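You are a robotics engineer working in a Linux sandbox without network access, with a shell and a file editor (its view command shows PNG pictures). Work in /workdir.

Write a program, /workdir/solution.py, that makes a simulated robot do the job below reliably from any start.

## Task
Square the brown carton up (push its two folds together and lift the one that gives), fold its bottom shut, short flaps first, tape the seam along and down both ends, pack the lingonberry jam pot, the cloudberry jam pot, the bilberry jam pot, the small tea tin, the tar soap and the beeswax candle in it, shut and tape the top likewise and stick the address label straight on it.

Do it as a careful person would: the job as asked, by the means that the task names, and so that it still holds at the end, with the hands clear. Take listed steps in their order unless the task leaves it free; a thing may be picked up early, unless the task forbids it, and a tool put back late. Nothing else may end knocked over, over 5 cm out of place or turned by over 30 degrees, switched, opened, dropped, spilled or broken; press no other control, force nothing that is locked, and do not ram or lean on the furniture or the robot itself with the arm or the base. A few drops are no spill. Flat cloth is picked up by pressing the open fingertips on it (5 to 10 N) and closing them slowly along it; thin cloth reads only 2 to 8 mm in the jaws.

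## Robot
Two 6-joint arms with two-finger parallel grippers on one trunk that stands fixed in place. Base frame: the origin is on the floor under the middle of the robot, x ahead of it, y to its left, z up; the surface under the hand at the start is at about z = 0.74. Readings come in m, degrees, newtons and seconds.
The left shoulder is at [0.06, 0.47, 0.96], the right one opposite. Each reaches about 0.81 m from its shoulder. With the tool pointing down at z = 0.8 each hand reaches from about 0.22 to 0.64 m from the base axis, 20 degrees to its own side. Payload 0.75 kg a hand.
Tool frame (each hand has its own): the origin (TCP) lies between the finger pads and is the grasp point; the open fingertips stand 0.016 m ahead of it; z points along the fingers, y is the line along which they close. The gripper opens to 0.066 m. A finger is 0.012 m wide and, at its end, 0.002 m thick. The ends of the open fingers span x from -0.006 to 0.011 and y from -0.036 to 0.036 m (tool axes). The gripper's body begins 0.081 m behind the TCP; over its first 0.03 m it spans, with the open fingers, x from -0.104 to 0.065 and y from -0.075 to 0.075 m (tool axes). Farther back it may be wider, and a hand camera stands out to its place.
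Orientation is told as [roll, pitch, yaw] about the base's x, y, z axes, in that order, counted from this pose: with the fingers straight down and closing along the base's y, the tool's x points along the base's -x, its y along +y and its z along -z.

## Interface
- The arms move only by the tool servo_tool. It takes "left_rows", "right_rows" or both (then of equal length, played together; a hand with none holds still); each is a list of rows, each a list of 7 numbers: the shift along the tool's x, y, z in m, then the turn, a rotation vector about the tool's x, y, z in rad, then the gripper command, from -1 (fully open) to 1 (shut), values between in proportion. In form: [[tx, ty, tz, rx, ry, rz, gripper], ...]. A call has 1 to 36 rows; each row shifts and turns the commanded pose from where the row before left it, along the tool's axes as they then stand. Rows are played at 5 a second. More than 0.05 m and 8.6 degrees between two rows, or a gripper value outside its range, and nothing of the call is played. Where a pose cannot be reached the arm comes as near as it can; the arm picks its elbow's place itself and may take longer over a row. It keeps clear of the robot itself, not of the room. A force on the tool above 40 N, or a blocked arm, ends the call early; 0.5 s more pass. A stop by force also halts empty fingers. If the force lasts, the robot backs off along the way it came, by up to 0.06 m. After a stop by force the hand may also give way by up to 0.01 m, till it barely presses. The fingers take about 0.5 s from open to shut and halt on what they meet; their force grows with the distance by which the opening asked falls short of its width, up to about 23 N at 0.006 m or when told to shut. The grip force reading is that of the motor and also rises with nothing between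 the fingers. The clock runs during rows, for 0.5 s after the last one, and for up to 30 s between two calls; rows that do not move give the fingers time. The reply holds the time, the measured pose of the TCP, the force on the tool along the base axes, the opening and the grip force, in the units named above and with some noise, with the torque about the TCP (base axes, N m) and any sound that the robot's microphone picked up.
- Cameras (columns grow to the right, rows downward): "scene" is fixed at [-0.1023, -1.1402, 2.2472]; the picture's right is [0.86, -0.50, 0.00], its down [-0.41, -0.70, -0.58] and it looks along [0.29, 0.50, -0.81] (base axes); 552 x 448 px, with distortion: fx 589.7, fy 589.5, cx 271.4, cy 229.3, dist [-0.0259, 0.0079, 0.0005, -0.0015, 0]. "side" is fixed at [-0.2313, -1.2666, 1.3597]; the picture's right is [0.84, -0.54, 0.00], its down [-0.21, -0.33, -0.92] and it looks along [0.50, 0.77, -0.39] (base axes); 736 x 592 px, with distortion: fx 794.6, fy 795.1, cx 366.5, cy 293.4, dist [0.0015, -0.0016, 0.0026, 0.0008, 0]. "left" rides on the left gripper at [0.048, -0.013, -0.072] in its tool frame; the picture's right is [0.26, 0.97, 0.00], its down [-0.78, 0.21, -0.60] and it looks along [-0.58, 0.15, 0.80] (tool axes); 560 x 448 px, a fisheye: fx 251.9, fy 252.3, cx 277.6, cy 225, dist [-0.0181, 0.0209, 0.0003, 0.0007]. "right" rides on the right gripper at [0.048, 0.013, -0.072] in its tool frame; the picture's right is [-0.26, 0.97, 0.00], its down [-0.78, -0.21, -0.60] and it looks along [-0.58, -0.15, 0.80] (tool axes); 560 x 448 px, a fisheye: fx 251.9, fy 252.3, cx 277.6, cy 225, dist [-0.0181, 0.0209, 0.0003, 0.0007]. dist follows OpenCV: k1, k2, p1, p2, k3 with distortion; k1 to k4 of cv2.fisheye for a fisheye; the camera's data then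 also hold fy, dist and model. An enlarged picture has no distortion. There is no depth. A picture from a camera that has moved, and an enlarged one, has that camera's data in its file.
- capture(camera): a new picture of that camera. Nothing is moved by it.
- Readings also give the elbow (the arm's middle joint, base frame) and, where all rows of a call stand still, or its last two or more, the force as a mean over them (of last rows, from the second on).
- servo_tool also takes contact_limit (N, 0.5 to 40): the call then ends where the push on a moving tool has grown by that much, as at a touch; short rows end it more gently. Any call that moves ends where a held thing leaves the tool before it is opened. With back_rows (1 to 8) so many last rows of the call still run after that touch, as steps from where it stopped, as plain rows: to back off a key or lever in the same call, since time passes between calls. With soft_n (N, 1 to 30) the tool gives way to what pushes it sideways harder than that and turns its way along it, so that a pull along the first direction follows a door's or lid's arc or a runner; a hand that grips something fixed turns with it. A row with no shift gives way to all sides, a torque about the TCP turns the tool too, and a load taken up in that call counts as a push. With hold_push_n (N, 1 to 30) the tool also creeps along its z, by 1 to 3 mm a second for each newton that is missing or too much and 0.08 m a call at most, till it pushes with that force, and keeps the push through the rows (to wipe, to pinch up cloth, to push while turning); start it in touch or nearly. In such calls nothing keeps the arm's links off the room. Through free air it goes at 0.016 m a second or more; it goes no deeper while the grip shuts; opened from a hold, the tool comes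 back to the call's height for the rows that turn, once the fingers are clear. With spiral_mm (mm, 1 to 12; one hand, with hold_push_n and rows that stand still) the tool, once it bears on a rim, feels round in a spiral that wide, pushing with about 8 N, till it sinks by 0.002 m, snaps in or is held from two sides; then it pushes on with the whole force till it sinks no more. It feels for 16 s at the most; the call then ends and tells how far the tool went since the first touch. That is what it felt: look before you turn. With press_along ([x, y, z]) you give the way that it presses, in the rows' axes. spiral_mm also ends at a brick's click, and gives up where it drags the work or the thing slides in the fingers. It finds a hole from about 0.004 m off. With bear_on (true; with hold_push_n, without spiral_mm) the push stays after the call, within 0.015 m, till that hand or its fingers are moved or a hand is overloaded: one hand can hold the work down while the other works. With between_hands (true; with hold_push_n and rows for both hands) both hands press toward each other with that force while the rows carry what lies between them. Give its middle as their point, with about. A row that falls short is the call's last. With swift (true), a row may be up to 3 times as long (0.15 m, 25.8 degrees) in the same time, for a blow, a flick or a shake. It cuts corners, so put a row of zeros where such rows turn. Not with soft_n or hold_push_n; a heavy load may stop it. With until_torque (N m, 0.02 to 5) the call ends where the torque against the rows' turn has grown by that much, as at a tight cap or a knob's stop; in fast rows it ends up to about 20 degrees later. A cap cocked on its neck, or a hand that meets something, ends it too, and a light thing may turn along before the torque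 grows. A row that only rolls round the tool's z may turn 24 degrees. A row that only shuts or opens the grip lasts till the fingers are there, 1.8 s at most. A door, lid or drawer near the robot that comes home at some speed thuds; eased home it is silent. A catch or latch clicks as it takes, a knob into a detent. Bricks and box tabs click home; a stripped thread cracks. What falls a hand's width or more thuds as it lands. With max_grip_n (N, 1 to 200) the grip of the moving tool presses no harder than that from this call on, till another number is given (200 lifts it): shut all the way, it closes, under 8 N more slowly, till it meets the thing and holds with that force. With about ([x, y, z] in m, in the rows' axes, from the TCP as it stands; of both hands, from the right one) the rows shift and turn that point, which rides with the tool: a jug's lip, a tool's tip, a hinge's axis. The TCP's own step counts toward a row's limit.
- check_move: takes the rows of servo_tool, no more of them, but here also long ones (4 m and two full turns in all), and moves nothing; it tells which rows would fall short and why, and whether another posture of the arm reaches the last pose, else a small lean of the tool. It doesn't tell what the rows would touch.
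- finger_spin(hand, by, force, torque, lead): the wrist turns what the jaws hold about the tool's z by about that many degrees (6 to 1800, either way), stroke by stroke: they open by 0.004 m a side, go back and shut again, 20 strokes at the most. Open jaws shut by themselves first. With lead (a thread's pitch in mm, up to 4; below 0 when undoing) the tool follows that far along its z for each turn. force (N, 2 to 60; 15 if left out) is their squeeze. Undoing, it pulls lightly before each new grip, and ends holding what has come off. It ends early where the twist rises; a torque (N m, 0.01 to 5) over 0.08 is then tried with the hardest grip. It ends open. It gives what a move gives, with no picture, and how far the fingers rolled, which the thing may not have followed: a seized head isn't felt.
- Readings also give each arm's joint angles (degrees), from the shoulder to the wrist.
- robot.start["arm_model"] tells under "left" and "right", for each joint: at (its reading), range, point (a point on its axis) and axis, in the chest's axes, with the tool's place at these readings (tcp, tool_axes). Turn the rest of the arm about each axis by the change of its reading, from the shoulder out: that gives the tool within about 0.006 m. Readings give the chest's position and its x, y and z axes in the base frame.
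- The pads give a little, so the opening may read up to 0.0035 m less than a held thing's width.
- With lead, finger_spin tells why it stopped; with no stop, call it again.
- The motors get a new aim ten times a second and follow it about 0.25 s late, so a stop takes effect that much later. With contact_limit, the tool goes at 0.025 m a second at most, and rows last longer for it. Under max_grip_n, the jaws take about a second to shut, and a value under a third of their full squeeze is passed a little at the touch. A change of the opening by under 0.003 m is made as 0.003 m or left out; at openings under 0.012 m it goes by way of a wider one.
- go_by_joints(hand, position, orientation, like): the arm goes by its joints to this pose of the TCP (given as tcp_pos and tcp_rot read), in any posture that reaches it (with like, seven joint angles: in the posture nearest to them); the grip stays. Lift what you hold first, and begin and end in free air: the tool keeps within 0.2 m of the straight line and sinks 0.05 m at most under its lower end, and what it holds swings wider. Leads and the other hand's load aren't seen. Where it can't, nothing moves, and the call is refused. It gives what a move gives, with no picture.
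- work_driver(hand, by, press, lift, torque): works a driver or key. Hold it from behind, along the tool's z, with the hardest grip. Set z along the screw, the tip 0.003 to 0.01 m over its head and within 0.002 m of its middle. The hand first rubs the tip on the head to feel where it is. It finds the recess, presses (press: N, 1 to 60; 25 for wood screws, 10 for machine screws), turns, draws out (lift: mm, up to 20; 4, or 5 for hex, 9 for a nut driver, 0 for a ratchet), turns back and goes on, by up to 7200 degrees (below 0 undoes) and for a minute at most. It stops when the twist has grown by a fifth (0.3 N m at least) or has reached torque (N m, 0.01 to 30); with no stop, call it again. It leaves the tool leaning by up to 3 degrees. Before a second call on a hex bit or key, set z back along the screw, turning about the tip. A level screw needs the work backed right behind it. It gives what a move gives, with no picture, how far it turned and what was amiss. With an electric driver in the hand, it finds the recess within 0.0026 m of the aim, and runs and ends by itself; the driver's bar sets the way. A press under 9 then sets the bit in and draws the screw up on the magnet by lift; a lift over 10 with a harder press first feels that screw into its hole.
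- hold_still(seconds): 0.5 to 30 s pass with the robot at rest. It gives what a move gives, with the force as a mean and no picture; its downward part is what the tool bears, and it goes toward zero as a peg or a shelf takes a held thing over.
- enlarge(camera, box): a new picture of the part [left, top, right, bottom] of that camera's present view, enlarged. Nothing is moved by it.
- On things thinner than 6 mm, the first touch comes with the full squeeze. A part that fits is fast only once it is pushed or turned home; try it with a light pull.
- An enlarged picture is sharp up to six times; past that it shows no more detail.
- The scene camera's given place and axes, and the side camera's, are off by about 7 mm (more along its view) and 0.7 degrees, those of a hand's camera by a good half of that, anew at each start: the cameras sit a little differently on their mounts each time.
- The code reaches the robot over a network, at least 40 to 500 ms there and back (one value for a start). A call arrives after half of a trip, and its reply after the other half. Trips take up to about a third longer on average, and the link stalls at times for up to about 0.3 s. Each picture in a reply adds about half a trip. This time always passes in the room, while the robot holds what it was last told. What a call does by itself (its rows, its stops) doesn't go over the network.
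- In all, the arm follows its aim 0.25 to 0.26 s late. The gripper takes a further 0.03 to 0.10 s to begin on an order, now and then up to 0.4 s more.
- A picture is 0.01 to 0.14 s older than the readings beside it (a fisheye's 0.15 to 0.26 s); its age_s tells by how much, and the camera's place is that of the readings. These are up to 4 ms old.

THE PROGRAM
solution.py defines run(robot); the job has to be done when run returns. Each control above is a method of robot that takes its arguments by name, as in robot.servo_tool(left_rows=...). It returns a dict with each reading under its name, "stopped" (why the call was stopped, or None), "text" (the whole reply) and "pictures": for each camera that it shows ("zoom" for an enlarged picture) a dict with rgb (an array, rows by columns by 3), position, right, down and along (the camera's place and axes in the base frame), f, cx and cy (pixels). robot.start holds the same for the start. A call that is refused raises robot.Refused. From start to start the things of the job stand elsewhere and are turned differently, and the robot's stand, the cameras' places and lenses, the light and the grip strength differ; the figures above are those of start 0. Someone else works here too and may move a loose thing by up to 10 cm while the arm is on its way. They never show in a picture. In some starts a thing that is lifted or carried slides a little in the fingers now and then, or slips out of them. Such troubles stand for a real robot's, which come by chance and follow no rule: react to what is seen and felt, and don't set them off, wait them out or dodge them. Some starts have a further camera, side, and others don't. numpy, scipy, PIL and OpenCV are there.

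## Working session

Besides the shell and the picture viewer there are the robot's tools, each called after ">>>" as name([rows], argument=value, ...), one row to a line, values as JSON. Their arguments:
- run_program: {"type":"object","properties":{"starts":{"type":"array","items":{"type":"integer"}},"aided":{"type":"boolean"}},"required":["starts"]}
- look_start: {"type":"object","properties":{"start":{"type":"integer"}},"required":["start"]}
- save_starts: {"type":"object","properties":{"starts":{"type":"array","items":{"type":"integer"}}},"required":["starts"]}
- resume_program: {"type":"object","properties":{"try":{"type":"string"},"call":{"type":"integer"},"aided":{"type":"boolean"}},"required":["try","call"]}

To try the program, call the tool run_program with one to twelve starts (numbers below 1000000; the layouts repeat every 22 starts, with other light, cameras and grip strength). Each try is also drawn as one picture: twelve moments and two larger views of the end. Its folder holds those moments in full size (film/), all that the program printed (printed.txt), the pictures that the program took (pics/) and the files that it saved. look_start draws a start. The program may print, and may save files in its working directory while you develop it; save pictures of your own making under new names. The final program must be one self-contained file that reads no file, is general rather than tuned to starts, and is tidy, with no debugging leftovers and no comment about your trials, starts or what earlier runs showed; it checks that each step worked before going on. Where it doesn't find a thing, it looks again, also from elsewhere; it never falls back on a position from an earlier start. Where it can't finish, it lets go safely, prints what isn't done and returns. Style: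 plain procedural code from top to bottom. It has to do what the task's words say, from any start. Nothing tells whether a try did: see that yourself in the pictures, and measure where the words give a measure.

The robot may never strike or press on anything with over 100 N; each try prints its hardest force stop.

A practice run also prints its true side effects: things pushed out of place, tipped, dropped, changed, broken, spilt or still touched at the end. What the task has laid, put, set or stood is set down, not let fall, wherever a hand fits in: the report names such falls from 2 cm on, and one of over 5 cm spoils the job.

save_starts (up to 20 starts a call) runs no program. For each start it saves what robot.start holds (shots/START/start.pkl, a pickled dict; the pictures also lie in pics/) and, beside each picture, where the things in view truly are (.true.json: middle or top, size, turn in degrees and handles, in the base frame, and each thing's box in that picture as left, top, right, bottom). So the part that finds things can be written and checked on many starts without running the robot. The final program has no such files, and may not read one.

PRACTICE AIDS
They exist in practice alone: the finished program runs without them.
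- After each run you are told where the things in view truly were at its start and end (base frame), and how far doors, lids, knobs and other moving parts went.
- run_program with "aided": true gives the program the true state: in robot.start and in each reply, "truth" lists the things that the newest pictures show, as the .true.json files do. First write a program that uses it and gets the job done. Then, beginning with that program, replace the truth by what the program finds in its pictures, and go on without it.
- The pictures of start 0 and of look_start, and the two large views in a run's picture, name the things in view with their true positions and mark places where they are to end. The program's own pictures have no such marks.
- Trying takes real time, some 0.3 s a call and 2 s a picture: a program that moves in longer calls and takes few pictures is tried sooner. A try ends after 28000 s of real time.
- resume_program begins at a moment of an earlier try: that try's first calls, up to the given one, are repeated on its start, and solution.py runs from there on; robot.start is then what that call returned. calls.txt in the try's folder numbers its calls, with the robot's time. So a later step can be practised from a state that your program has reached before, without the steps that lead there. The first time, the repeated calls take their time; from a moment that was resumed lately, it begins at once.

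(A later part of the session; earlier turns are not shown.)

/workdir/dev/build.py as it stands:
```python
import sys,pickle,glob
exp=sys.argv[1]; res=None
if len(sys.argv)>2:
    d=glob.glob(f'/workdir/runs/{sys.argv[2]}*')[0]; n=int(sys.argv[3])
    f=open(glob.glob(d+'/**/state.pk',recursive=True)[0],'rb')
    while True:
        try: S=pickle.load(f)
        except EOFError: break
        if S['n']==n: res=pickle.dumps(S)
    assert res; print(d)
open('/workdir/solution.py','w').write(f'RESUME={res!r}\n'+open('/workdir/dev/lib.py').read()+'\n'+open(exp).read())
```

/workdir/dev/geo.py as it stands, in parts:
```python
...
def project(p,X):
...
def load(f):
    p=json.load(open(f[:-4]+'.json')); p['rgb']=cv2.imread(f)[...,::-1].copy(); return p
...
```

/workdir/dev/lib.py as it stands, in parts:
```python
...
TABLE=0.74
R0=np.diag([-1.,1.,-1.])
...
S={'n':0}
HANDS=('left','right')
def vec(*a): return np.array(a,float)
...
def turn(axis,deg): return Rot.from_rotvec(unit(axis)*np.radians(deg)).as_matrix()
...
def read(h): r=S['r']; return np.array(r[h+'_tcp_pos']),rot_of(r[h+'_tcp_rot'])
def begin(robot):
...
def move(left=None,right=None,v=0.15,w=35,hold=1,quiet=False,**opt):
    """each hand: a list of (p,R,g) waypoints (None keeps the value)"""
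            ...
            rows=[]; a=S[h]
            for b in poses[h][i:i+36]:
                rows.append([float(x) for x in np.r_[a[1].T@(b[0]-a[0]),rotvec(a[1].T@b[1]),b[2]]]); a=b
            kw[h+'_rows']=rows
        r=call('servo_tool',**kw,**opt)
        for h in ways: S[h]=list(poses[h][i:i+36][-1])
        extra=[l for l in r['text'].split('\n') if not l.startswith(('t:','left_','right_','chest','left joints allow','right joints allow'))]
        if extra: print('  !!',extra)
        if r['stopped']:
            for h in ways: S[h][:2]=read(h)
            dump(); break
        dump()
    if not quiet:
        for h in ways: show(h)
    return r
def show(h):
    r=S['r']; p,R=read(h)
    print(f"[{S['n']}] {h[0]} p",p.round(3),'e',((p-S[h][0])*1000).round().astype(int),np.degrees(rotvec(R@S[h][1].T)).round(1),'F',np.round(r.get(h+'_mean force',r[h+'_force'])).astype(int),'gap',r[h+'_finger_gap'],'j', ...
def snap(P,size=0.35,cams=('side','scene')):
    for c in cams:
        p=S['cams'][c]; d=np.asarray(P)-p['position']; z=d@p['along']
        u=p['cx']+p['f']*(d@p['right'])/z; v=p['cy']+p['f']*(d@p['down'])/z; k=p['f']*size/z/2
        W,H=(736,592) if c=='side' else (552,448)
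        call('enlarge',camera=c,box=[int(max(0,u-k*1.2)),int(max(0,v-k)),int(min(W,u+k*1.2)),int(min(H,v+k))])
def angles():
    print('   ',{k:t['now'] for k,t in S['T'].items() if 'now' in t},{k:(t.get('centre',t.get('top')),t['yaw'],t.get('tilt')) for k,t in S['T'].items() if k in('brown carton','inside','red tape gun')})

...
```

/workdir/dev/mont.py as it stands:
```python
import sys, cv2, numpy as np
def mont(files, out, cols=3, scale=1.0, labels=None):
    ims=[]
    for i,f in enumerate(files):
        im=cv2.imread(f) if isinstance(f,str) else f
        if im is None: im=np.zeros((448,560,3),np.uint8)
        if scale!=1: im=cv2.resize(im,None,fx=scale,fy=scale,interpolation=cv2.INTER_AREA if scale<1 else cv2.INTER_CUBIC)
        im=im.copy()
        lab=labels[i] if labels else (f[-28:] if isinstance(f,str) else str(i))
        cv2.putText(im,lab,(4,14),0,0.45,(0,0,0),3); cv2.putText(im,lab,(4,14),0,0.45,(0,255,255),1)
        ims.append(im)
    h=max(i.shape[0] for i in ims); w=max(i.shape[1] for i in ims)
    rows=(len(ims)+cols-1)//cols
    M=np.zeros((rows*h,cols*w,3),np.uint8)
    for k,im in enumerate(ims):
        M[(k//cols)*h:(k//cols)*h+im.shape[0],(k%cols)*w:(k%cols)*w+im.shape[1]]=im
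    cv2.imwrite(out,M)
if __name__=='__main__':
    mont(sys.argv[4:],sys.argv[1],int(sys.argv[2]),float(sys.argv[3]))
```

View /workdir/v/a.png

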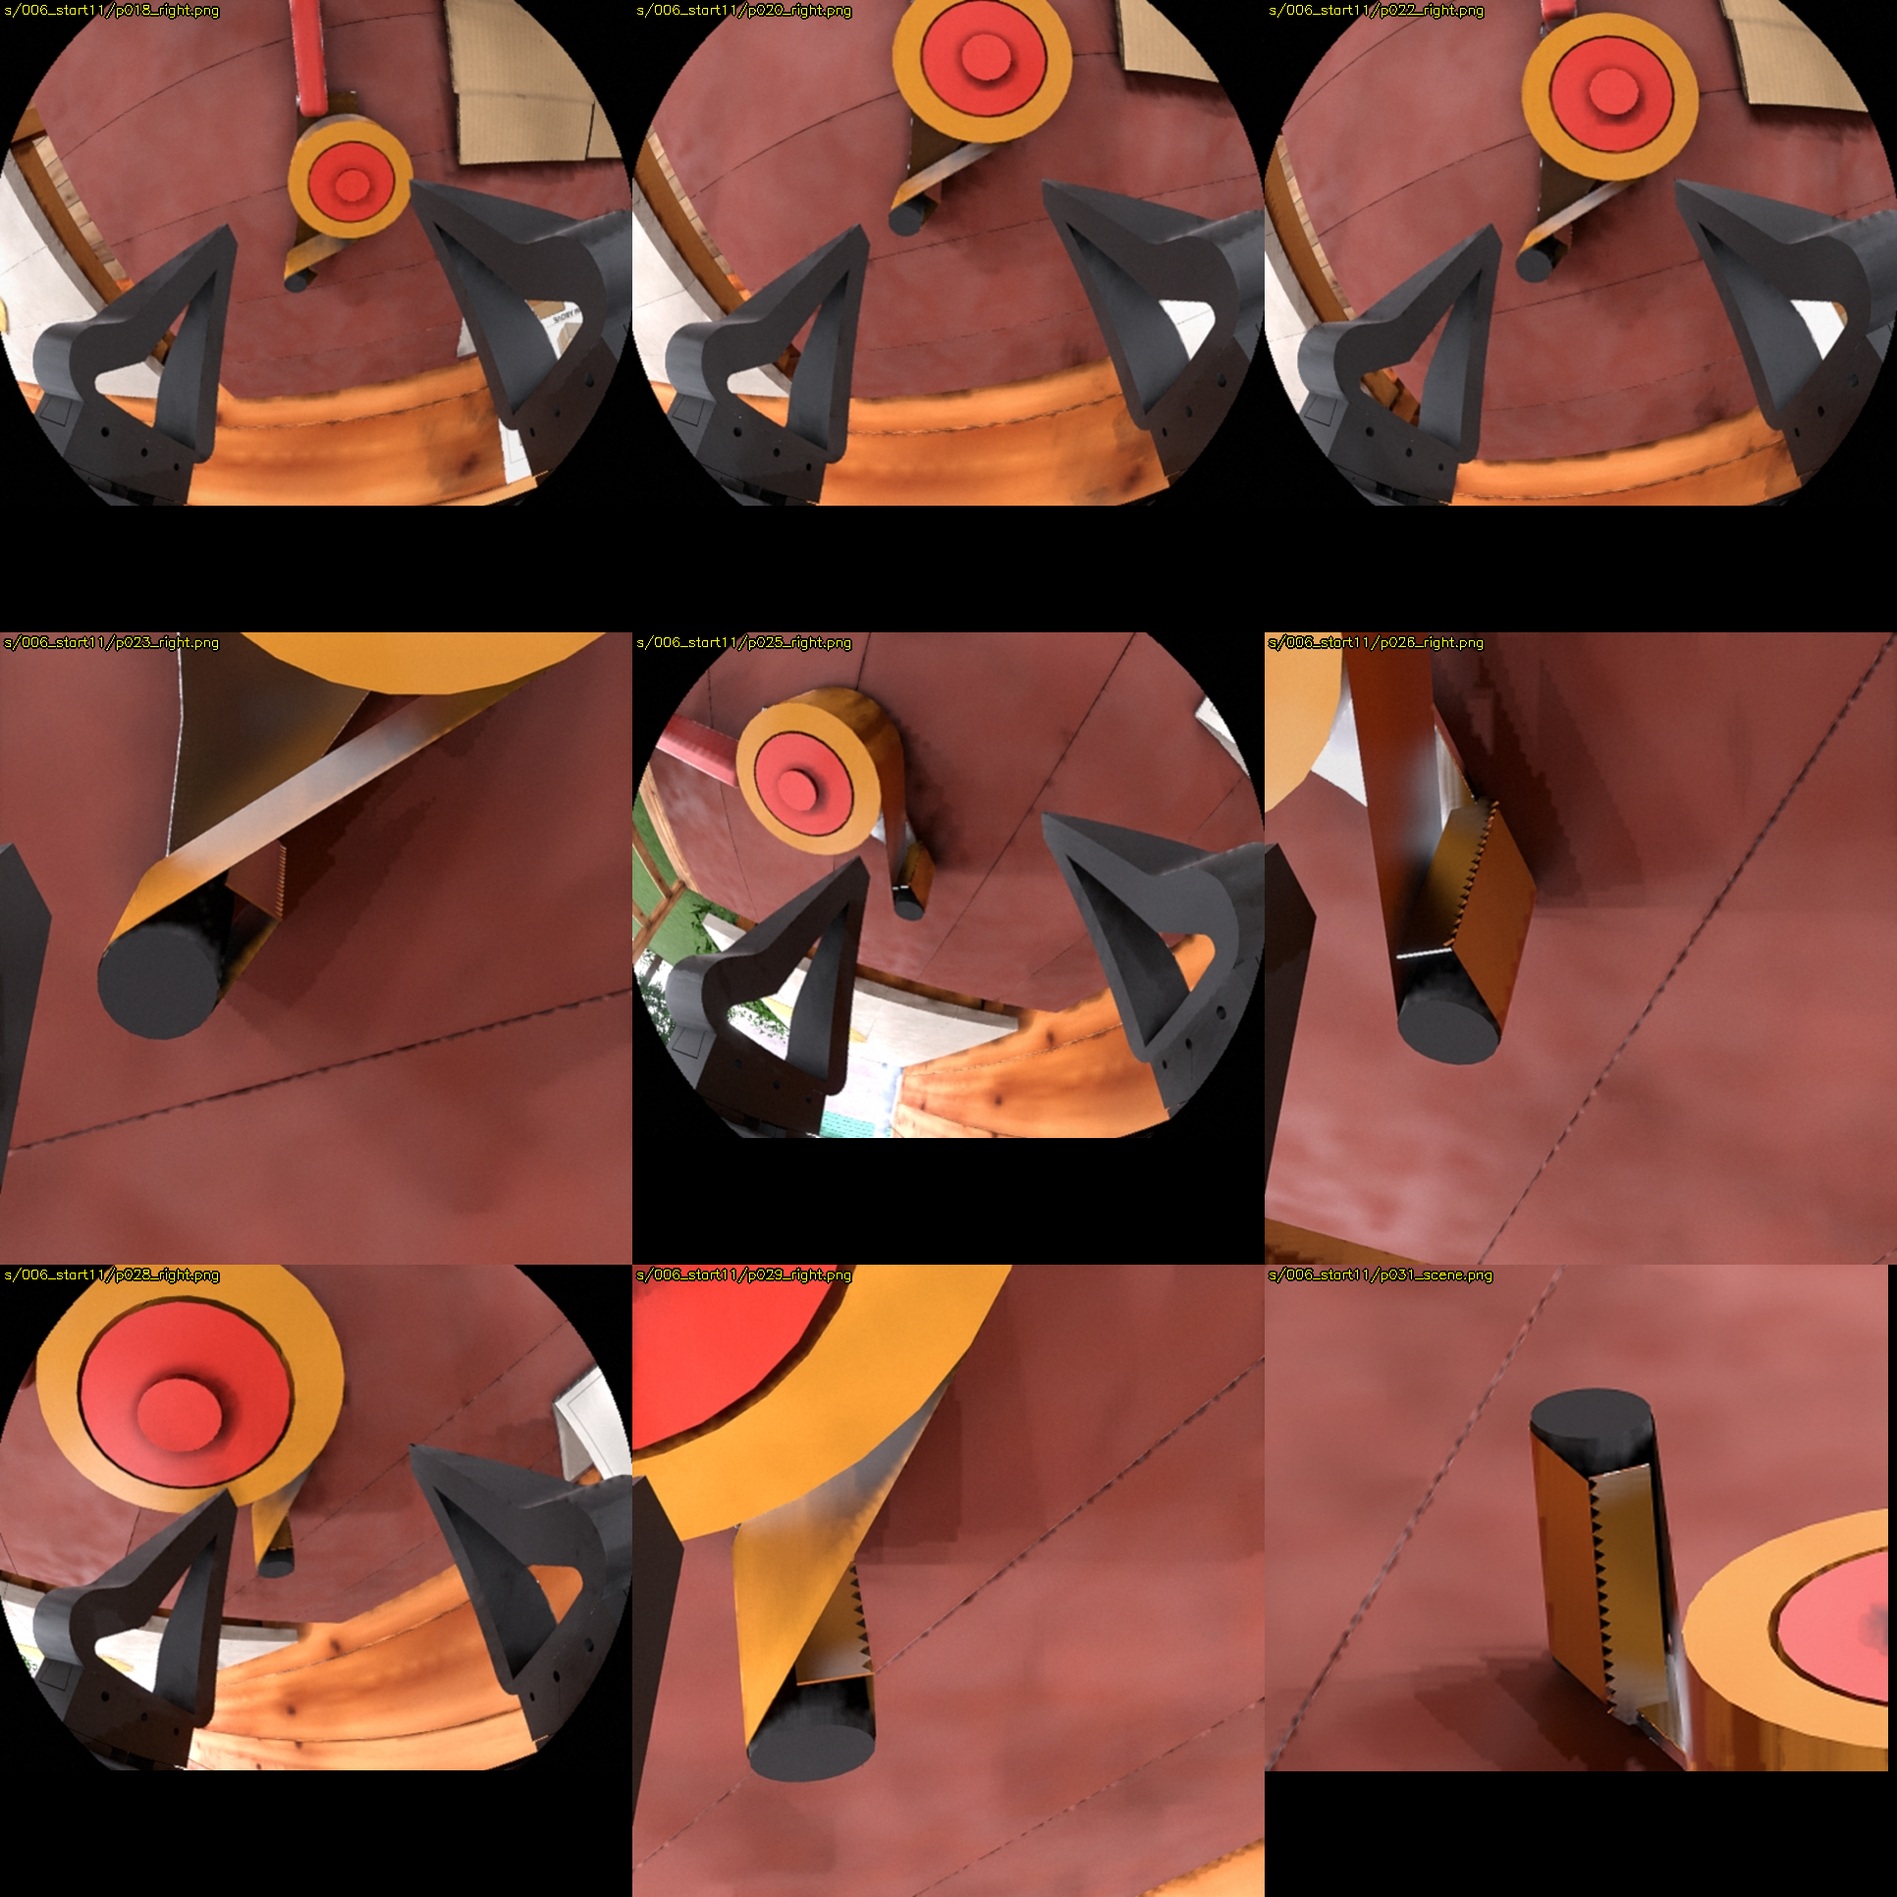

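```bash
cd /workdir; cat > dev/t2.py <<'EOF'
import sys; sys.path.insert(0,'dev')
from geo import *; from mont import mont
ims=[]
def gview(p,c,yaw,z,res=0.0005):
    a=np.radians(yaw); ex=np.array([np.cos(a),np.sin(a),0]); ey=np.array([-np.sin(a),np.cos(a),0])
    xs=np.arange(-0.18,0.2,res); ys=np.arange(0.1,-0.1,-res)
    Yg,Xg=np.meshgrid(ys,xs,indexing='ij')
    P=np.array([c[0],c[1],z])+Xg.reshape(-1,1)*ex+Yg.reshape(-1,1)*ey
    uv=project(p,P).reshape(Xg.shape+(2,)).astype(np.float32)
    im=cv2.remap(p['rgb'][...,::-1].copy(),uv[...,0],uv[...,1],cv2.INTER_CUBIC)
    for x in np.arange(-0.18,0.2,0.02):
        u=int(round((x+0.18)/res)); cv2.putText(im,f'{x*1000:.0f}',(u,395),0,0.35,(255,255,0))
        for y in np.arange(-0.1,0.1,0.02): cv2.circle(im,(u,int(round((0.1-y)/res))),1,(255,255,0),-1)
    for y in np.arange(-0.08,0.1,0.02): cv2.putText(im,f'{y*1000:.0f}',(0,int(round((0.1-y)/res))),0,0.35,(255,255,0))
    return im
for f in ('runs/006_start11/p018_right.png','runs/006_start11/p022_right.png','runs/005_start11/pics/002_right.png'):
    ims.append(gview(load(f),(0.505,-0.51),-11,0.793))
ims.append(gview(load('runs/003_start0/pics/004_zoom.png'),(0.52,-0.735),15,0.793))
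mont(ims,'v/a.png',2,1.2)
import pickle
f=open('runs/006_start11/state.pk','rb')
try:
    while 1: S=pickle.load(f)
except EOFError: print(S['T']['red tape gun'])
EOF
python3 dev/t2.py
```

```text
{'name': 'red tape gun', 'centre': [0.505, -0.51, 0.769], 'size': [0.307, 0.125, 0.058], 'yaw': -11.0, 'tilt': 0, 'foot_top_z': [0.74, 0.798], 'handles': [[0.409, -0.509, 0.769]]}
```

View /workdir/v/a.png

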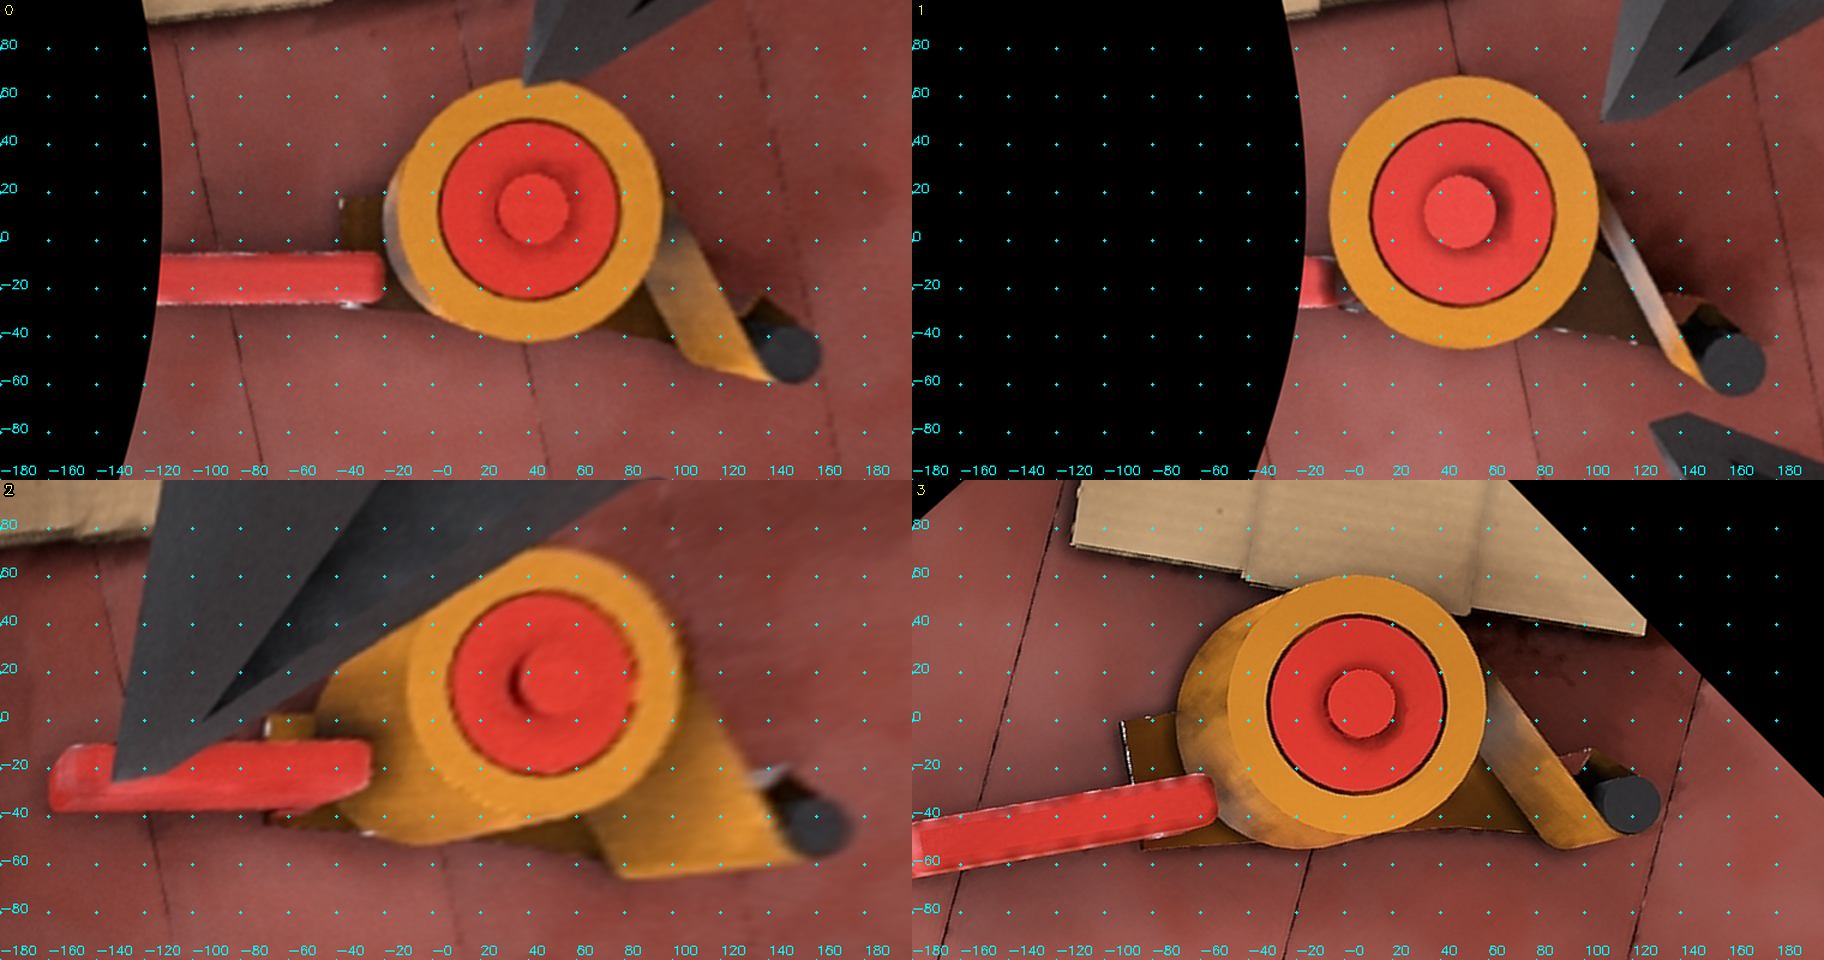

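```bash
cd /workdir
python3 - <<'EOF'
s=open('dev/lib.py').read()
s=s.replace("if r['stopped']:\n            for h in ways: S[h][:2]=read(h)","if r['stopped'] or 'out of reach' in r['text']:\n            for h in ways: S[h][:2]=read(h)")
s+='''
def shoulder(h): return vec(0.06,0.47 if h=='left' else -0.47,0.96)
def ik(h,p,R):
    d=p-0.1997*R[:,2]-shoulder(h); n=np.linalg.norm(d); az=np.arctan2(d[1],d[0])
    el=np.arctan2(d[2],np.hypot(d[0],d[1])); m=min(n,0.6057)
    a=np.arccos((0.3058**2+m*m-0.09)/(2*0.3058*m)); b=np.arccos((0.09+m*m-0.3058**2)/(0.6*m))
    j2=90-np.degrees(el+a)-11.2; pitch=np.degrees(b-el)
    F=turn(Z,np.degrees(az))@turn(Y,pitch); M=F.T@R
    j6=np.degrees(np.arccos(np.clip(M[0,2],-1,1))); j5=np.degrees(np.arctan2(M[1,2],-M[2,2]))
    N=(turn(X,j5)@turn(Y,j6)).T@M; j7=np.degrees(np.arctan2(N[2,1],N[1,1]))
    return round(n,3),np.round([np.degrees(az),j2,pitch+90-j2,j5,j6,j7]).astype(int)
def go(h,p=None,R=None,g=None,**kw): return move(**{h:(p,R,g)},**kw)
def fix(h,p,n=1):
    for _ in range(n): go(h,S[h][0]+(p-read(h)[0]),quiet=True)
    show(h)
def down(yaw=0,tilt=0,toward=0):
    return turn(turn(Z,toward)@Y,-tilt)@turn(Z,yaw)@R0
def pickplace(h,a,b,R,z=0.785,gap=0.066):
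    a=vec(a[0],a[1],z); b=vec(b[0],b[1],z+0.002)
    go(h,a+0.08*Z,R,-1.,v=0.2,quiet=True); go(h,a+0.04*Z,quiet=True); e=a+0.04*Z-read(h)[0]; go(h,a+e,v=0.08)
    go(h,g=1.,hold=4,max_grip_n=12)
    move(**{h:[(a+0.1*Z,),(b+0.1*Z,),(b+0.02*Z,)]},v=0.15,quiet=True); e=b+0.02*Z-read(h)[0]; go(h,b+e,v=0.05)
    go(h,g=-1.,hold=3,max_grip_n=200,quiet=True); go(h,b+0.1*Z,quiet=True)
def carton():
    t=S['T']['brown carton']; Rz=turn(Z,t['yaw']); return vec(*t['centre'][:2],TABLE),Rz[:,0],Rz[:,1]
'''
open('dev/lib.py','w').write(s)
EOF
cat > dev/e.py <<'EOF'
def run(robot):
    begin(robot)
    for h in HANDS: print(ik(h,*read(h)),S['r'][h+'_joint angles'])
    O,ex,ey=carton(); T=dict(S['T'])
    pickplace('left',T['beeswax candle']['centre'],(0.33,0.30),down(-47,10,-47))
    pickplace('left',T['cloudberry jam pot']['centre'],(0.42,0.37),down(0,0))
    A=O-0.107*ex; C=O+0.257*ex
    az=np.degrees(np.arctan2(ex[1],ex[0]))
    RL=down(az,35,az); RR=down(az+180,15,az+180)
    tip=lambda P,R: P-0.016*R[:,2]
    pl=tip(A-0.02*ex+0.006*Z,RL); pr=tip(C+0.025*ex+0.003*Z,RR)
    print(ik('left',pl,RL),ik('right',pr,RR))
    move(left=[(pl+0.12*Z,RL,-1.),(pl+0.025*Z,)],right=[(pr+0.12*Z,RR,-1.),(pr+0.025*Z,)])
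    for k in range(6):
        move(left=(pl+(0.015-0.005*k)*Z,),right=(pr+(0.015-0.005*k)*Z,),hold=2)
    snap(O+0.08*ex,0.45)
    angles()
EOF
python3 dev/build.py dev/e.py
```

```text
(no output)
```

>>> run_program(starts=[11], aided=true)

```text
start 11: the program ran to its end; ended at 44 s after 25 calls; force stops 0; side effects: none; picture: runs/007_start11/film.png
truly, at the start (base frame, m): brown carton middle [0.463, -0.125, 0.742], turned -96.0 degrees; lingonberry jam pot middle [0.582, 0.04, 0.771], turned -177.0 degrees; brown carton inside top [0.422, -0.121, 0.818], turned -96.0 degrees; cloudberry jam pot middle [0.36, 0.078, 0.771], turned 178.0 degrees; bilberry jam pot middle [0.352, 0.171, 0.771], turned 70.0 degrees; small tea tin middle [0.45, 0.185, 0.774], turned -1.0 degrees; tar soap middle [0.494, 0.282, 0.753], turned -86.0 degrees; beeswax candle middle [0.452, 0.042, 0.769], turned -46.0 degrees; address label middle [0.625, 0.159, 0.815], turned -93.0 degrees; brown carton left bottom flap middle [0.384, -0.087, 0.748], turned to 0.0 degrees (shut 90.0, open 0.0); brown carton front bottom flap middle [0.378, -0.117, 0.742], turned to 0.0 degrees (shut 90.0, open 0.0); brown carton left wall middle [0.466, -0.095, 0.748], turned to 2.0 degrees (shut 90.0, open 0.0); brown carton back bottom flap middle [0.363, -0.266, 0.751], turned to 0.0 degrees (shut 90.0, open 0.0); brown carton right bottom flap middle [0.364, -0.296, 0.744], turned to -0.0 degrees (shut 90.0, open 0.0); brown carton back wall middle [0.449, -0.274, 0.751], turned to 178.0 degrees (shut 90.0, open 0.0); brown carton right wall middle [0.446, -0.304, 0.744], turned to 2.0 degrees (shut 90.0, open 0.0)
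truly, at the end (base frame, m): lingonberry jam pot middle [0.582, 0.04, 0.771], turned -177.0 degrees; brown carton inside top [0.422, -0.121, 0.818], turned -96.0 degrees; cloudberry jam pot middle [0.418, 0.371, 0.771], turned 176.0 degrees; bilberry jam pot middle [0.352, 0.171, 0.771], turned 70.0 degrees; small tea tin middle [0.45, 0.185, 0.774], turned -1.0 degrees; tar soap middle [0.494, 0.282, 0.753], turned -86.0 degrees; beeswax candle middle [0.331, 0.297, 0.769], turned -47.0 degrees; address label middle [0.625, 0.159, 0.815], turned -93.0 degrees; brown carton right wall middle [0.446, -0.304, 0.744], turned to 2.0 degrees (shut 90.0, open 0.0); brown carton left wall middle [0.466, -0.095, 0.748], turned to 2.0 degrees (shut 90.0, open 0.0); brown carton right bottom flap middle [0.364, -0.296, 0.744], turned to -0.0 degrees (shut 90.0, open 0.0); brown carton back wall middle [0.449, -0.274, 0.751], turned to 178.0 degrees (shut 90.0, open 0.0); brown carton right top flap middle [0.528, -0.312, 0.744], turned to -0.0 degrees (shut 90.0, open 0.0); brown carton left bottom flap middle [0.384, -0.087, 0.748], turned to 0.0 degrees (shut 90.0, open 0.0); brown carton left top flap middle [0.548, -0.103, 0.748], turned to 0.0 degrees (shut 90.0, open 0.0); red tape gun middle [0.505, -0.51, 0.769], turned -11.0 degrees
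truly, parts that move: brown carton left bottom flap turns from 90 (shut) to 0 (open) degrees: 0 at the start, 0 to 0 on the way, 0 at the end; brown carton front bottom flap turns from 90 (shut) to 0 (open) degrees: 0 at the start, 0 to 0 on the way, 0 at the end; brown carton left wall turns from 90 (shut) to 0 (open) degrees: 2 at the start, 2 to 2 on the way, 2 at the end; brown carton back bottom flap turns from 90 (shut) to 0 (open) degrees: 0 at the start, 0 to 0 on the way, 0 at the end; brown carton right bottom flap turns from 90 (shut) to 0 (open) degrees: -0 at the start, -0 to -0 on the way, -0 at the end; brown carton back wall turns from 90 (shut) to 0 (open) degrees: 178 at the start, 178 to 178 on the way, 178 at the end; brown carton right wall turns from 90 (shut) to 0 (open) degrees: 2 at the start, 2 to 2 on the way, 2 at the end; brown carton left top flap turns from 90 (shut) to 0 (open) degrees: 0 at the start, 0 to 0 on the way, 0 at the end
56  1]
[4] l p [0.45  0.044 0.782] e [ 0 -1  4] [0.1 0.1 0.1] F [-3  3  3] gap 0.0415 j [48 51 64  0 56  1]
[6] l p [0.33  0.299 0.787] e [ 3 -5  5] [-0.7 -0.5 -0. ] F [ 3 -1  4] gap 0.0415 j [ 30  13 135   9  22 -24]
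[11] l p [0.361 0.078 0.786] e [ 3 -3  6] [-0.4 -0.5 -0. ] F [ 1 -2  4] gap 0.066 j [53 41 82  0 56 53]
[12] l p [0.36  0.077 0.784] e [ 2 -3  5] [-0.4 -0.5 -0.1] F [-1  1  3] gap 0.0477 j [53 41 82  0 56 53]
[14] l p [0.421 0.37  0.787] e [ 2 -4  4] [-0.7 -0.4 -0.1] F [3 0 3] gap 0.0477 j [ 15  23 115   1  41  14]
(np.float64(0.552), array([-39,  59,  60, -40,  48,  81])) (np.float64(0.368), array([   1,   28,  116,   26,   36, -104]))
[17] l p [0.48  0.01  0.791] e [ 3 -1  6] [ 0.1 -0.3  0.1] F [ 2 -2  4] gap 0.0657 j [ 39  55  60  38  51 -78]
[17] r p [ 0.436 -0.407  0.788] e [3 3 4] [ 0.8 -0.4  0. ] F [1 0 4] gap 0.066 j [   2   24  116   25   40 -102]
[18] l p [0.479 0.01  0.779] e [2 0 5] [ 0.2 -0.3  0.1] F [1 0 3] gap 0.0657 j [ 39  57  60  39  50 -79]
[18] r p [ 0.436 -0.407  0.777] e [3 3 3] [ 0.8 -0.5  0.1] F [ 2 -1  4] gap 0.066 j [   2   26  116   26   39 -103]
[19] l p [0.479 0.01  0.774] e [ 2 -1  5] [-0.  -0.3  0. ] F [0 0 3] gap 0.0657 j [ 39  57  60  39  49 -80]
[19] r p [ 0.435 -0.406  0.772] e [2 3 4] [ 0.8 -0.4  0. ] F [ 2 -1  4] gap 0.066 j [   2   26  116   26   38 -103]
[20] l p [0.478 0.01  0.768] e [1 0 4] [ 0.1 -0.2  0. ] F [-3  3  4] gap 0.0657 j [ 39  58  60  39  49 -80]
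[20] r p [ 0.436 -0.407  0.767] e [2 3 4] [ 0.8 -0.4  0. ] F [1 0 4] gap 0.066 j [   2   27  116   26   37 -104]
[21] l p [0.479 0.01  0.767] e [1 0 8] [-0.2 -0.1  0.1] F [-12  12  12] gap 0.0648 j [ 39  58  60  40  49 -80]
[21] r p [ 0.435 -0.406  0.762] e [2 3 3] [ 0.9 -0.3  0. ] F [ 0 -1  4] gap 0.066 j [   2   28  116   27   37 -104]
[22] l p [0.48  0.01  0.767] e [ 3 -1 13] [-0.6 -0.3  0.2] F [-14  13  16] gap 0.0654 j [ 39  58  60  40  49 -81]
[22] r p [ 0.435 -0.406  0.758] e [2 3 5] [ 0.9 -0.4 -0.1] F [-1 -2  8] gap 0.0657 j [   2   28  116   27   36 -105]
[23] l p [0.482 0.009 0.767] e [ 5 -1 18] [-0.8 -0.2  0.5] F [-16  16  20] gap 0.0657 j [ 38  58  59  40  49 -81]
[23] r p [ 0.436 -0.406  0.757] e [3 3 9] [ 0.9 -0.7 -0.2] F [-7 -3 19] gap 0.0645 j [   1   29  116   28   36 -105]
    {'right wall': 2.0, 'left wall': 2.0, 'right bottom flap': -0.0, 'back wall': 178.0, 'right top flap': -0.0, 'left bottom flap': 0.0, 'left top flap': 0.0} {'brown carton': ([0.463, -0.125, 0.742], -96.0, 0), 'inside': ([0.422, -0.121, 0.818], -96.0, None)}
```

```bash
cd /workdir; cat > dev/e.py <<'EOF'
def run(robot):
    begin(robot)
    O,ex,ey=carton()
    pl=S['left'][0].copy(); pl[2]=0.765; pr=S['right'][0].copy(); pr[2]=0.757
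    move(left=(pl,),right=(pr,))
    pl=pl+0.012*ex
    for k in range(5):
        pr=pr-0.008*ex
        move(left=(pl,),right=(pr,),v=0.04)
    snap(O+0.08*ex,0.35); angles()
    for a in (8,16,30):
        q=pr+0.15*(np.cos(np.radians(a))-1)*ex+0.15*np.sin(np.radians(a))*Z
        move(left=(pl,),right=(q,),v=0.04)
    snap(O+0.08*ex,0.35); angles()
EOF
python3 dev/build.py dev/e.py 007 25
```

```text
/workdir/runs/007_start11
```

>>> resume_program(try="007_start11", call=25, aided=true)

```text
start 11: the program ran to its end; ended at 55 s after 13 calls; force stops 0; side effects: parcel right is still touched; parcel left is still touched; picture: runs/008_start11/film.png
truly, at the start (base frame, m): brown carton middle [0.463, -0.125, 0.742], turned -96.0 degrees; lingonberry jam pot middle [0.582, 0.04, 0.771], turned -177.0 degrees; brown carton inside top [0.422, -0.121, 0.818], turned -96.0 degrees; cloudberry jam pot middle [0.36, 0.078, 0.771], turned 178.0 degrees; bilberry jam pot middle [0.352, 0.171, 0.771], turned 70.0 degrees; small tea tin middle [0.45, 0.185, 0.774], turned -1.0 degrees; tar soap middle [0.494, 0.282, 0.753], turned -86.0 degrees; beeswax candle middle [0.452, 0.042, 0.769], turned -46.0 degrees; address label middle [0.625, 0.159, 0.815], turned -93.0 degrees; brown carton left bottom flap middle [0.384, -0.087, 0.748], turned to 0.0 degrees (shut 90.0, open 0.0); brown carton front bottom flap middle [0.378, -0.117, 0.742], turned to 0.0 degrees (shut 90.0, open 0.0); brown carton left wall middle [0.466, -0.095, 0.748], turned to 2.0 degrees (shut 90.0, open 0.0); brown carton back bottom flap middle [0.363, -0.266, 0.751], turned to 0.0 degrees (shut 90.0, open 0.0); brown carton right bottom flap middle [0.364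, -0.296, 0.744], turned to -0.0 degrees (shut 90.0, open 0.0); brown carton back wall middle [0.449, -0.274, 0.751], turned to 178.0 degrees (shut 90.0, open 0.0); brown carton right wall middle [0.446, -0.304, 0.744], turned to 2.0 degrees (shut 90.0, open 0.0)
truly, at the end (base frame, m): brown carton middle [0.47, -0.106, 0.76], turned -97.0 degrees; lingonberry jam pot middle [0.582, 0.04, 0.771], turned -177.0 degrees; brown carton inside top [0.429, -0.087, 0.836], turned -97.0 degrees; cloudberry jam pot middle [0.418, 0.371, 0.771], turned 176.0 degrees; bilberry jam pot middle [0.352, 0.171, 0.771], turned 70.0 degrees; small tea tin middle [0.45, 0.185, 0.774], turned -1.0 degrees; tar soap middle [0.494, 0.282, 0.753], turned -86.0 degrees; beeswax candle middle [0.331, 0.297, 0.769], turned -47.0 degrees; address label middle [0.625, 0.159, 0.815], turned -93.0 degrees; brown carton left wall middle [0.473, -0.075, 0.761], turned to 2.0 degrees (shut 90.0, open 0.0); brown carton right wall middle [0.447, -0.281, 0.794], turned to 2.0 degrees (shut 90.0, open 0.0); brown carton back wall middle [0.451, -0.251, 0.795], turned to 178.0 degrees (shut 90.0, open 0.0); brown carton left bottom flap middle [0.392, -0.065, 0.761], turned to 0.0 degrees (shut 90.0, open 0.0); brown carton right bottom flap middle [0.366, -0.271, 0.794], turned to -0.0 degrees (shut 90.0, open 0.0); brown carton left top flap middle [0.555, -0.086, 0.761], turned to 0.0 degrees (shut 90.0, open 0.0); brown carton right top flap middle [0.529, -0.291, 0.794], turned to -0.0 degrees (shut 90.0, open 0.0)
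truly, parts that move: brown carton left bottom flap turns from 90 (shut) to 0 (open) degrees: 0 at the start, 0 to 0 on the way, 0 at the end; brown carton front bottom flap turns from 90 (shut) to 0 (open) degrees: 0 at the start, 0 to 0 on the way, 0 at the end; brown carton left wall turns from 90 (shut) to 0 (open) degrees: 2 at the start, 2 to 2 on the way, 2 at the end; brown carton back bottom flap turns from 90 (shut) to 0 (open) degrees: 0 at the start, 0 to 0 on the way, 0 at the end; brown carton right bottom flap turns from 90 (shut) to 0 (open) degrees: -0 at the start, -0 to -0 on the way, -0 at the end; brown carton back wall turns from 90 (shut) to 0 (open) degrees: 178 at the start, 178 to 178 on the way, 178 at the end; brown carton right wall turns from 90 (shut) to 0 (open) degrees: 2 at the start, 2 to 2 on the way, 2 at the end; brown carton left top flap turns from 90 (shut) to 0 (open) degrees: 0 at the start, 0 to 0 on the way, 0 at the end
F [-1  1  5] gap 0.0654 j [ 39  58  59  40  49 -80]
[26] r p [ 0.435 -0.406  0.758] e [2 3 1] [ 0.9 -0.5 -0. ] F [-1 -1  6] gap 0.0654 j [   2   28  116   28   36 -105]
[27] l p [0.483 0.005 0.767] e [7 6 2] [ 0.1 -0.2  1. ] F [-13  12   6] gap 0.0657 j [ 39  59  57  38  49 -78]
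[27] r p [ 0.435 -0.405  0.758] e [ 1 -4  1] [ 0.8 -0.1 -1.1] F [ 0 -4  5] gap 0.066 j [   2   28  116   27   36 -104]
[28] l p [0.483 0.004 0.767] e [7 5 2] [ 0.1 -0.3  1. ] F [-12  12   6] gap 0.0657 j [ 39  59  57  38  50 -78]
[28] r p [ 0.436 -0.404  0.759] e [  1 -11   2] [ 0.7  0.2 -2.5] F [-4 -6  6] gap 0.0657 j [   2   28  116   27   36 -102]
[29] l p [0.483 0.003 0.768] e [7 5 2] [ 0.1 -0.3  0.9] F [-12  11   6] gap 0.0657 j [ 39  59  57  38  50 -78]
[29] r p [ 0.433 -0.384  0.759] e [-2  2  2] [0.7 0.1 0.2] F [-7 -2  4] gap 0.066 j [   5   28  116   27   36 -101]
[30] l p [0.483 0.003 0.768] e [7 5 2] [ 0.1 -0.3  0.9] F [-10   9   6] gap 0.0657 j [ 39  59  57  38  50 -78]
[30] r p [ 0.434 -0.376  0.759] e [-3  2  2] [0.7 0.2 0.1] F [-6 -2  3] gap 0.066 j [   6   29  116   27   36 -100]
[31] l p [0.483 0.003 0.768] e [7 5 2] [ 0.1 -0.3  0.9] F [-9 10  5] gap 0.0657 j [ 39  59  57  38  50 -78]
[31] r p [ 0.436 -0.372  0.759] e [-2 -3  2] [ 0.7  0.2 -0.2] F [-8 -3  4] gap 0.066 j [  7  29 115  27  36 -99]
    {'right wall': 2.0, 'left wall': 2.0, 'back wall': 178.0, 'right bottom flap': -0.0, 'right top flap': -0.0, 'left bottom flap': 0.0, 'left top flap': 0.0} {'brown carton': ([0.466, -0.111, 0.742], -97.0, 0), 'inside': ([0.424, -0.107, 0.818], -97.0, None)}
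[34] l p [0.483 0.003 0.768] e [7 5 2] [ 0.1 -0.3  0.9] F [-8  9  5] gap 0.0657 j [ 39  59  57  38  50 -78]
[34] r p [ 0.433 -0.371  0.771] e [-4 -3 -7] [ 0.4  1.2 -0.9] F [ 1 -2 -8] gap 0.066 j [  7  27 115  25  38 -96]
[35] l p [0.484 0.004 0.768] e [8 5 2] [ 0.1 -0.3  1. ] F [-8  9  6] gap 0.0657 j [ 39  59  56  38  50 -78]
[35] r p [ 0.434 -0.369  0.789] e [-4 -5 -9] [ 0.4  1.4 -0.9] F [ 0 -2 -7] gap 0.066 j [  7  24 115  23  41 -93]
[36] l p [0.488 0.007 0.767] e [12  9  2] [ 0.1 -0.3  1.5] F [-7 10  5] gap 0.0657 j [ 39  59  56  38  50 -78]
[36] r p [ 0.437 -0.36   0.823] e [ -2 -11  -9] [ 0.   1.3 -1.1] F [-1 -5 -7] gap 0.066 j [  9  20 113  21  46 -88]
    {'left wall': 2.0, 'right wall': 2.0, 'back wall': 178.0, 'left bottom flap': 0.0, 'right bottom flap': -0.0, 'left top flap': 0.0, 'right top flap': -0.0} {'brown carton': ([0.47, -0.106, 0.76], -97.0, 10), 'inside': ([0.429, -0.087, 0.836], -97.0, None)}
```

```bash
cd /workdir; cat > dev/last.sh <<'EOF'
#!/bin/bash
# montage of my pictures of the newest run: last.sh cols scale [pattern]
d=$(ls -d /workdir/runs/* | tail -1); python3 /workdir/dev/mont.py /workdir/v/a.png $1 $2 $(ls $d/p[0-9]*${3}*.png); echo $d
EOF
chmod +x dev/last.sh; dev/last.sh 2 0.8
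```

```text
/workdir/runs/008_start11
```

View /workdir/v/a.png

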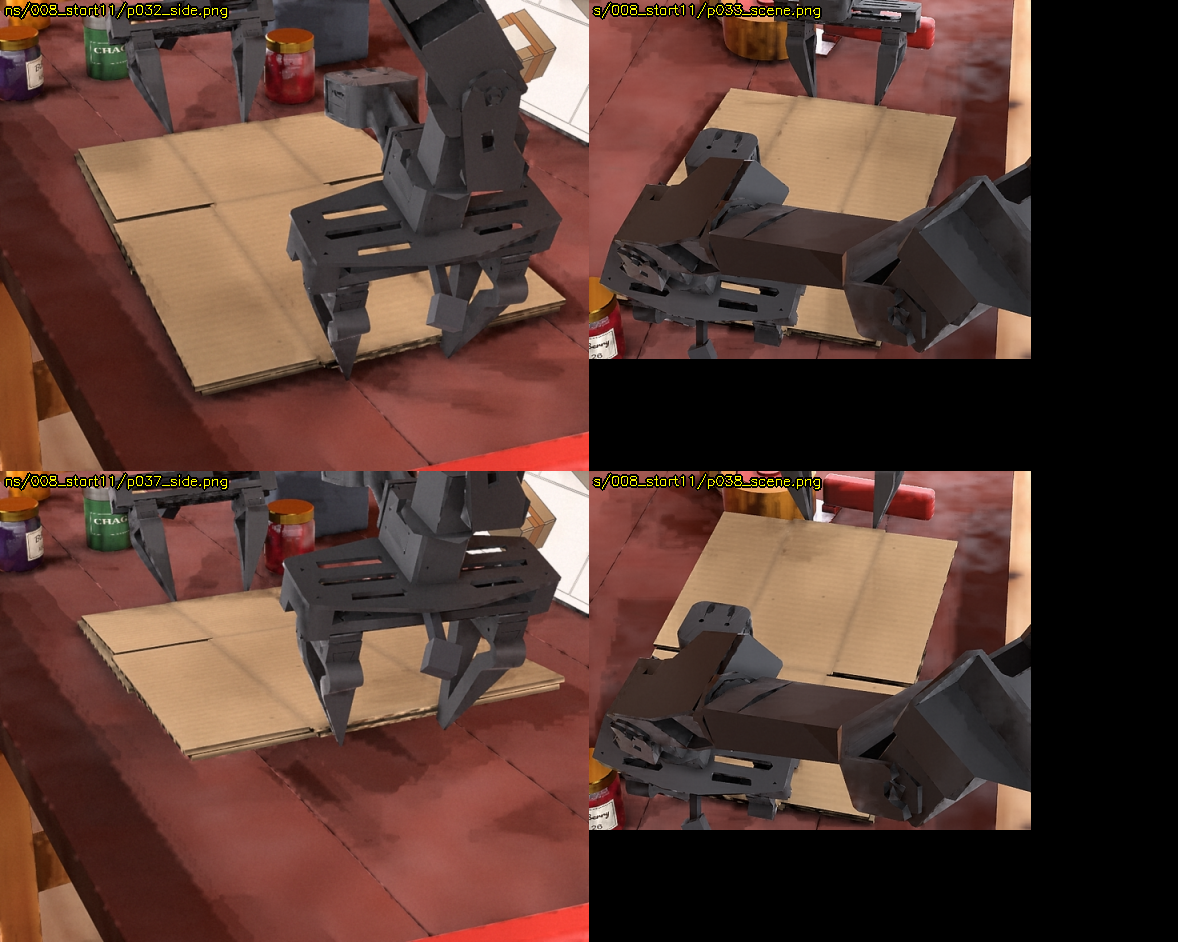

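```bash
cd /workdir; cat > dev/e.py <<'EOF'
def run(robot):
    begin(robot)
    ex=turn(Z,-97)@X
    pl=S['left'][0].copy(); pr=S['right'][0].copy()
    for k in range(6):
        pr=pr-0.006*ex; pl=pl+0.003*ex
        move(left=(pl,),right=(pr,),v=0.04,hold=2)
        snap(vec(0.46,-0.2,0.76),0.35,['side']); angles()
EOF
python3 dev/build.py dev/e.py 008 38
```

```text
/workdir/runs/008_start11
```

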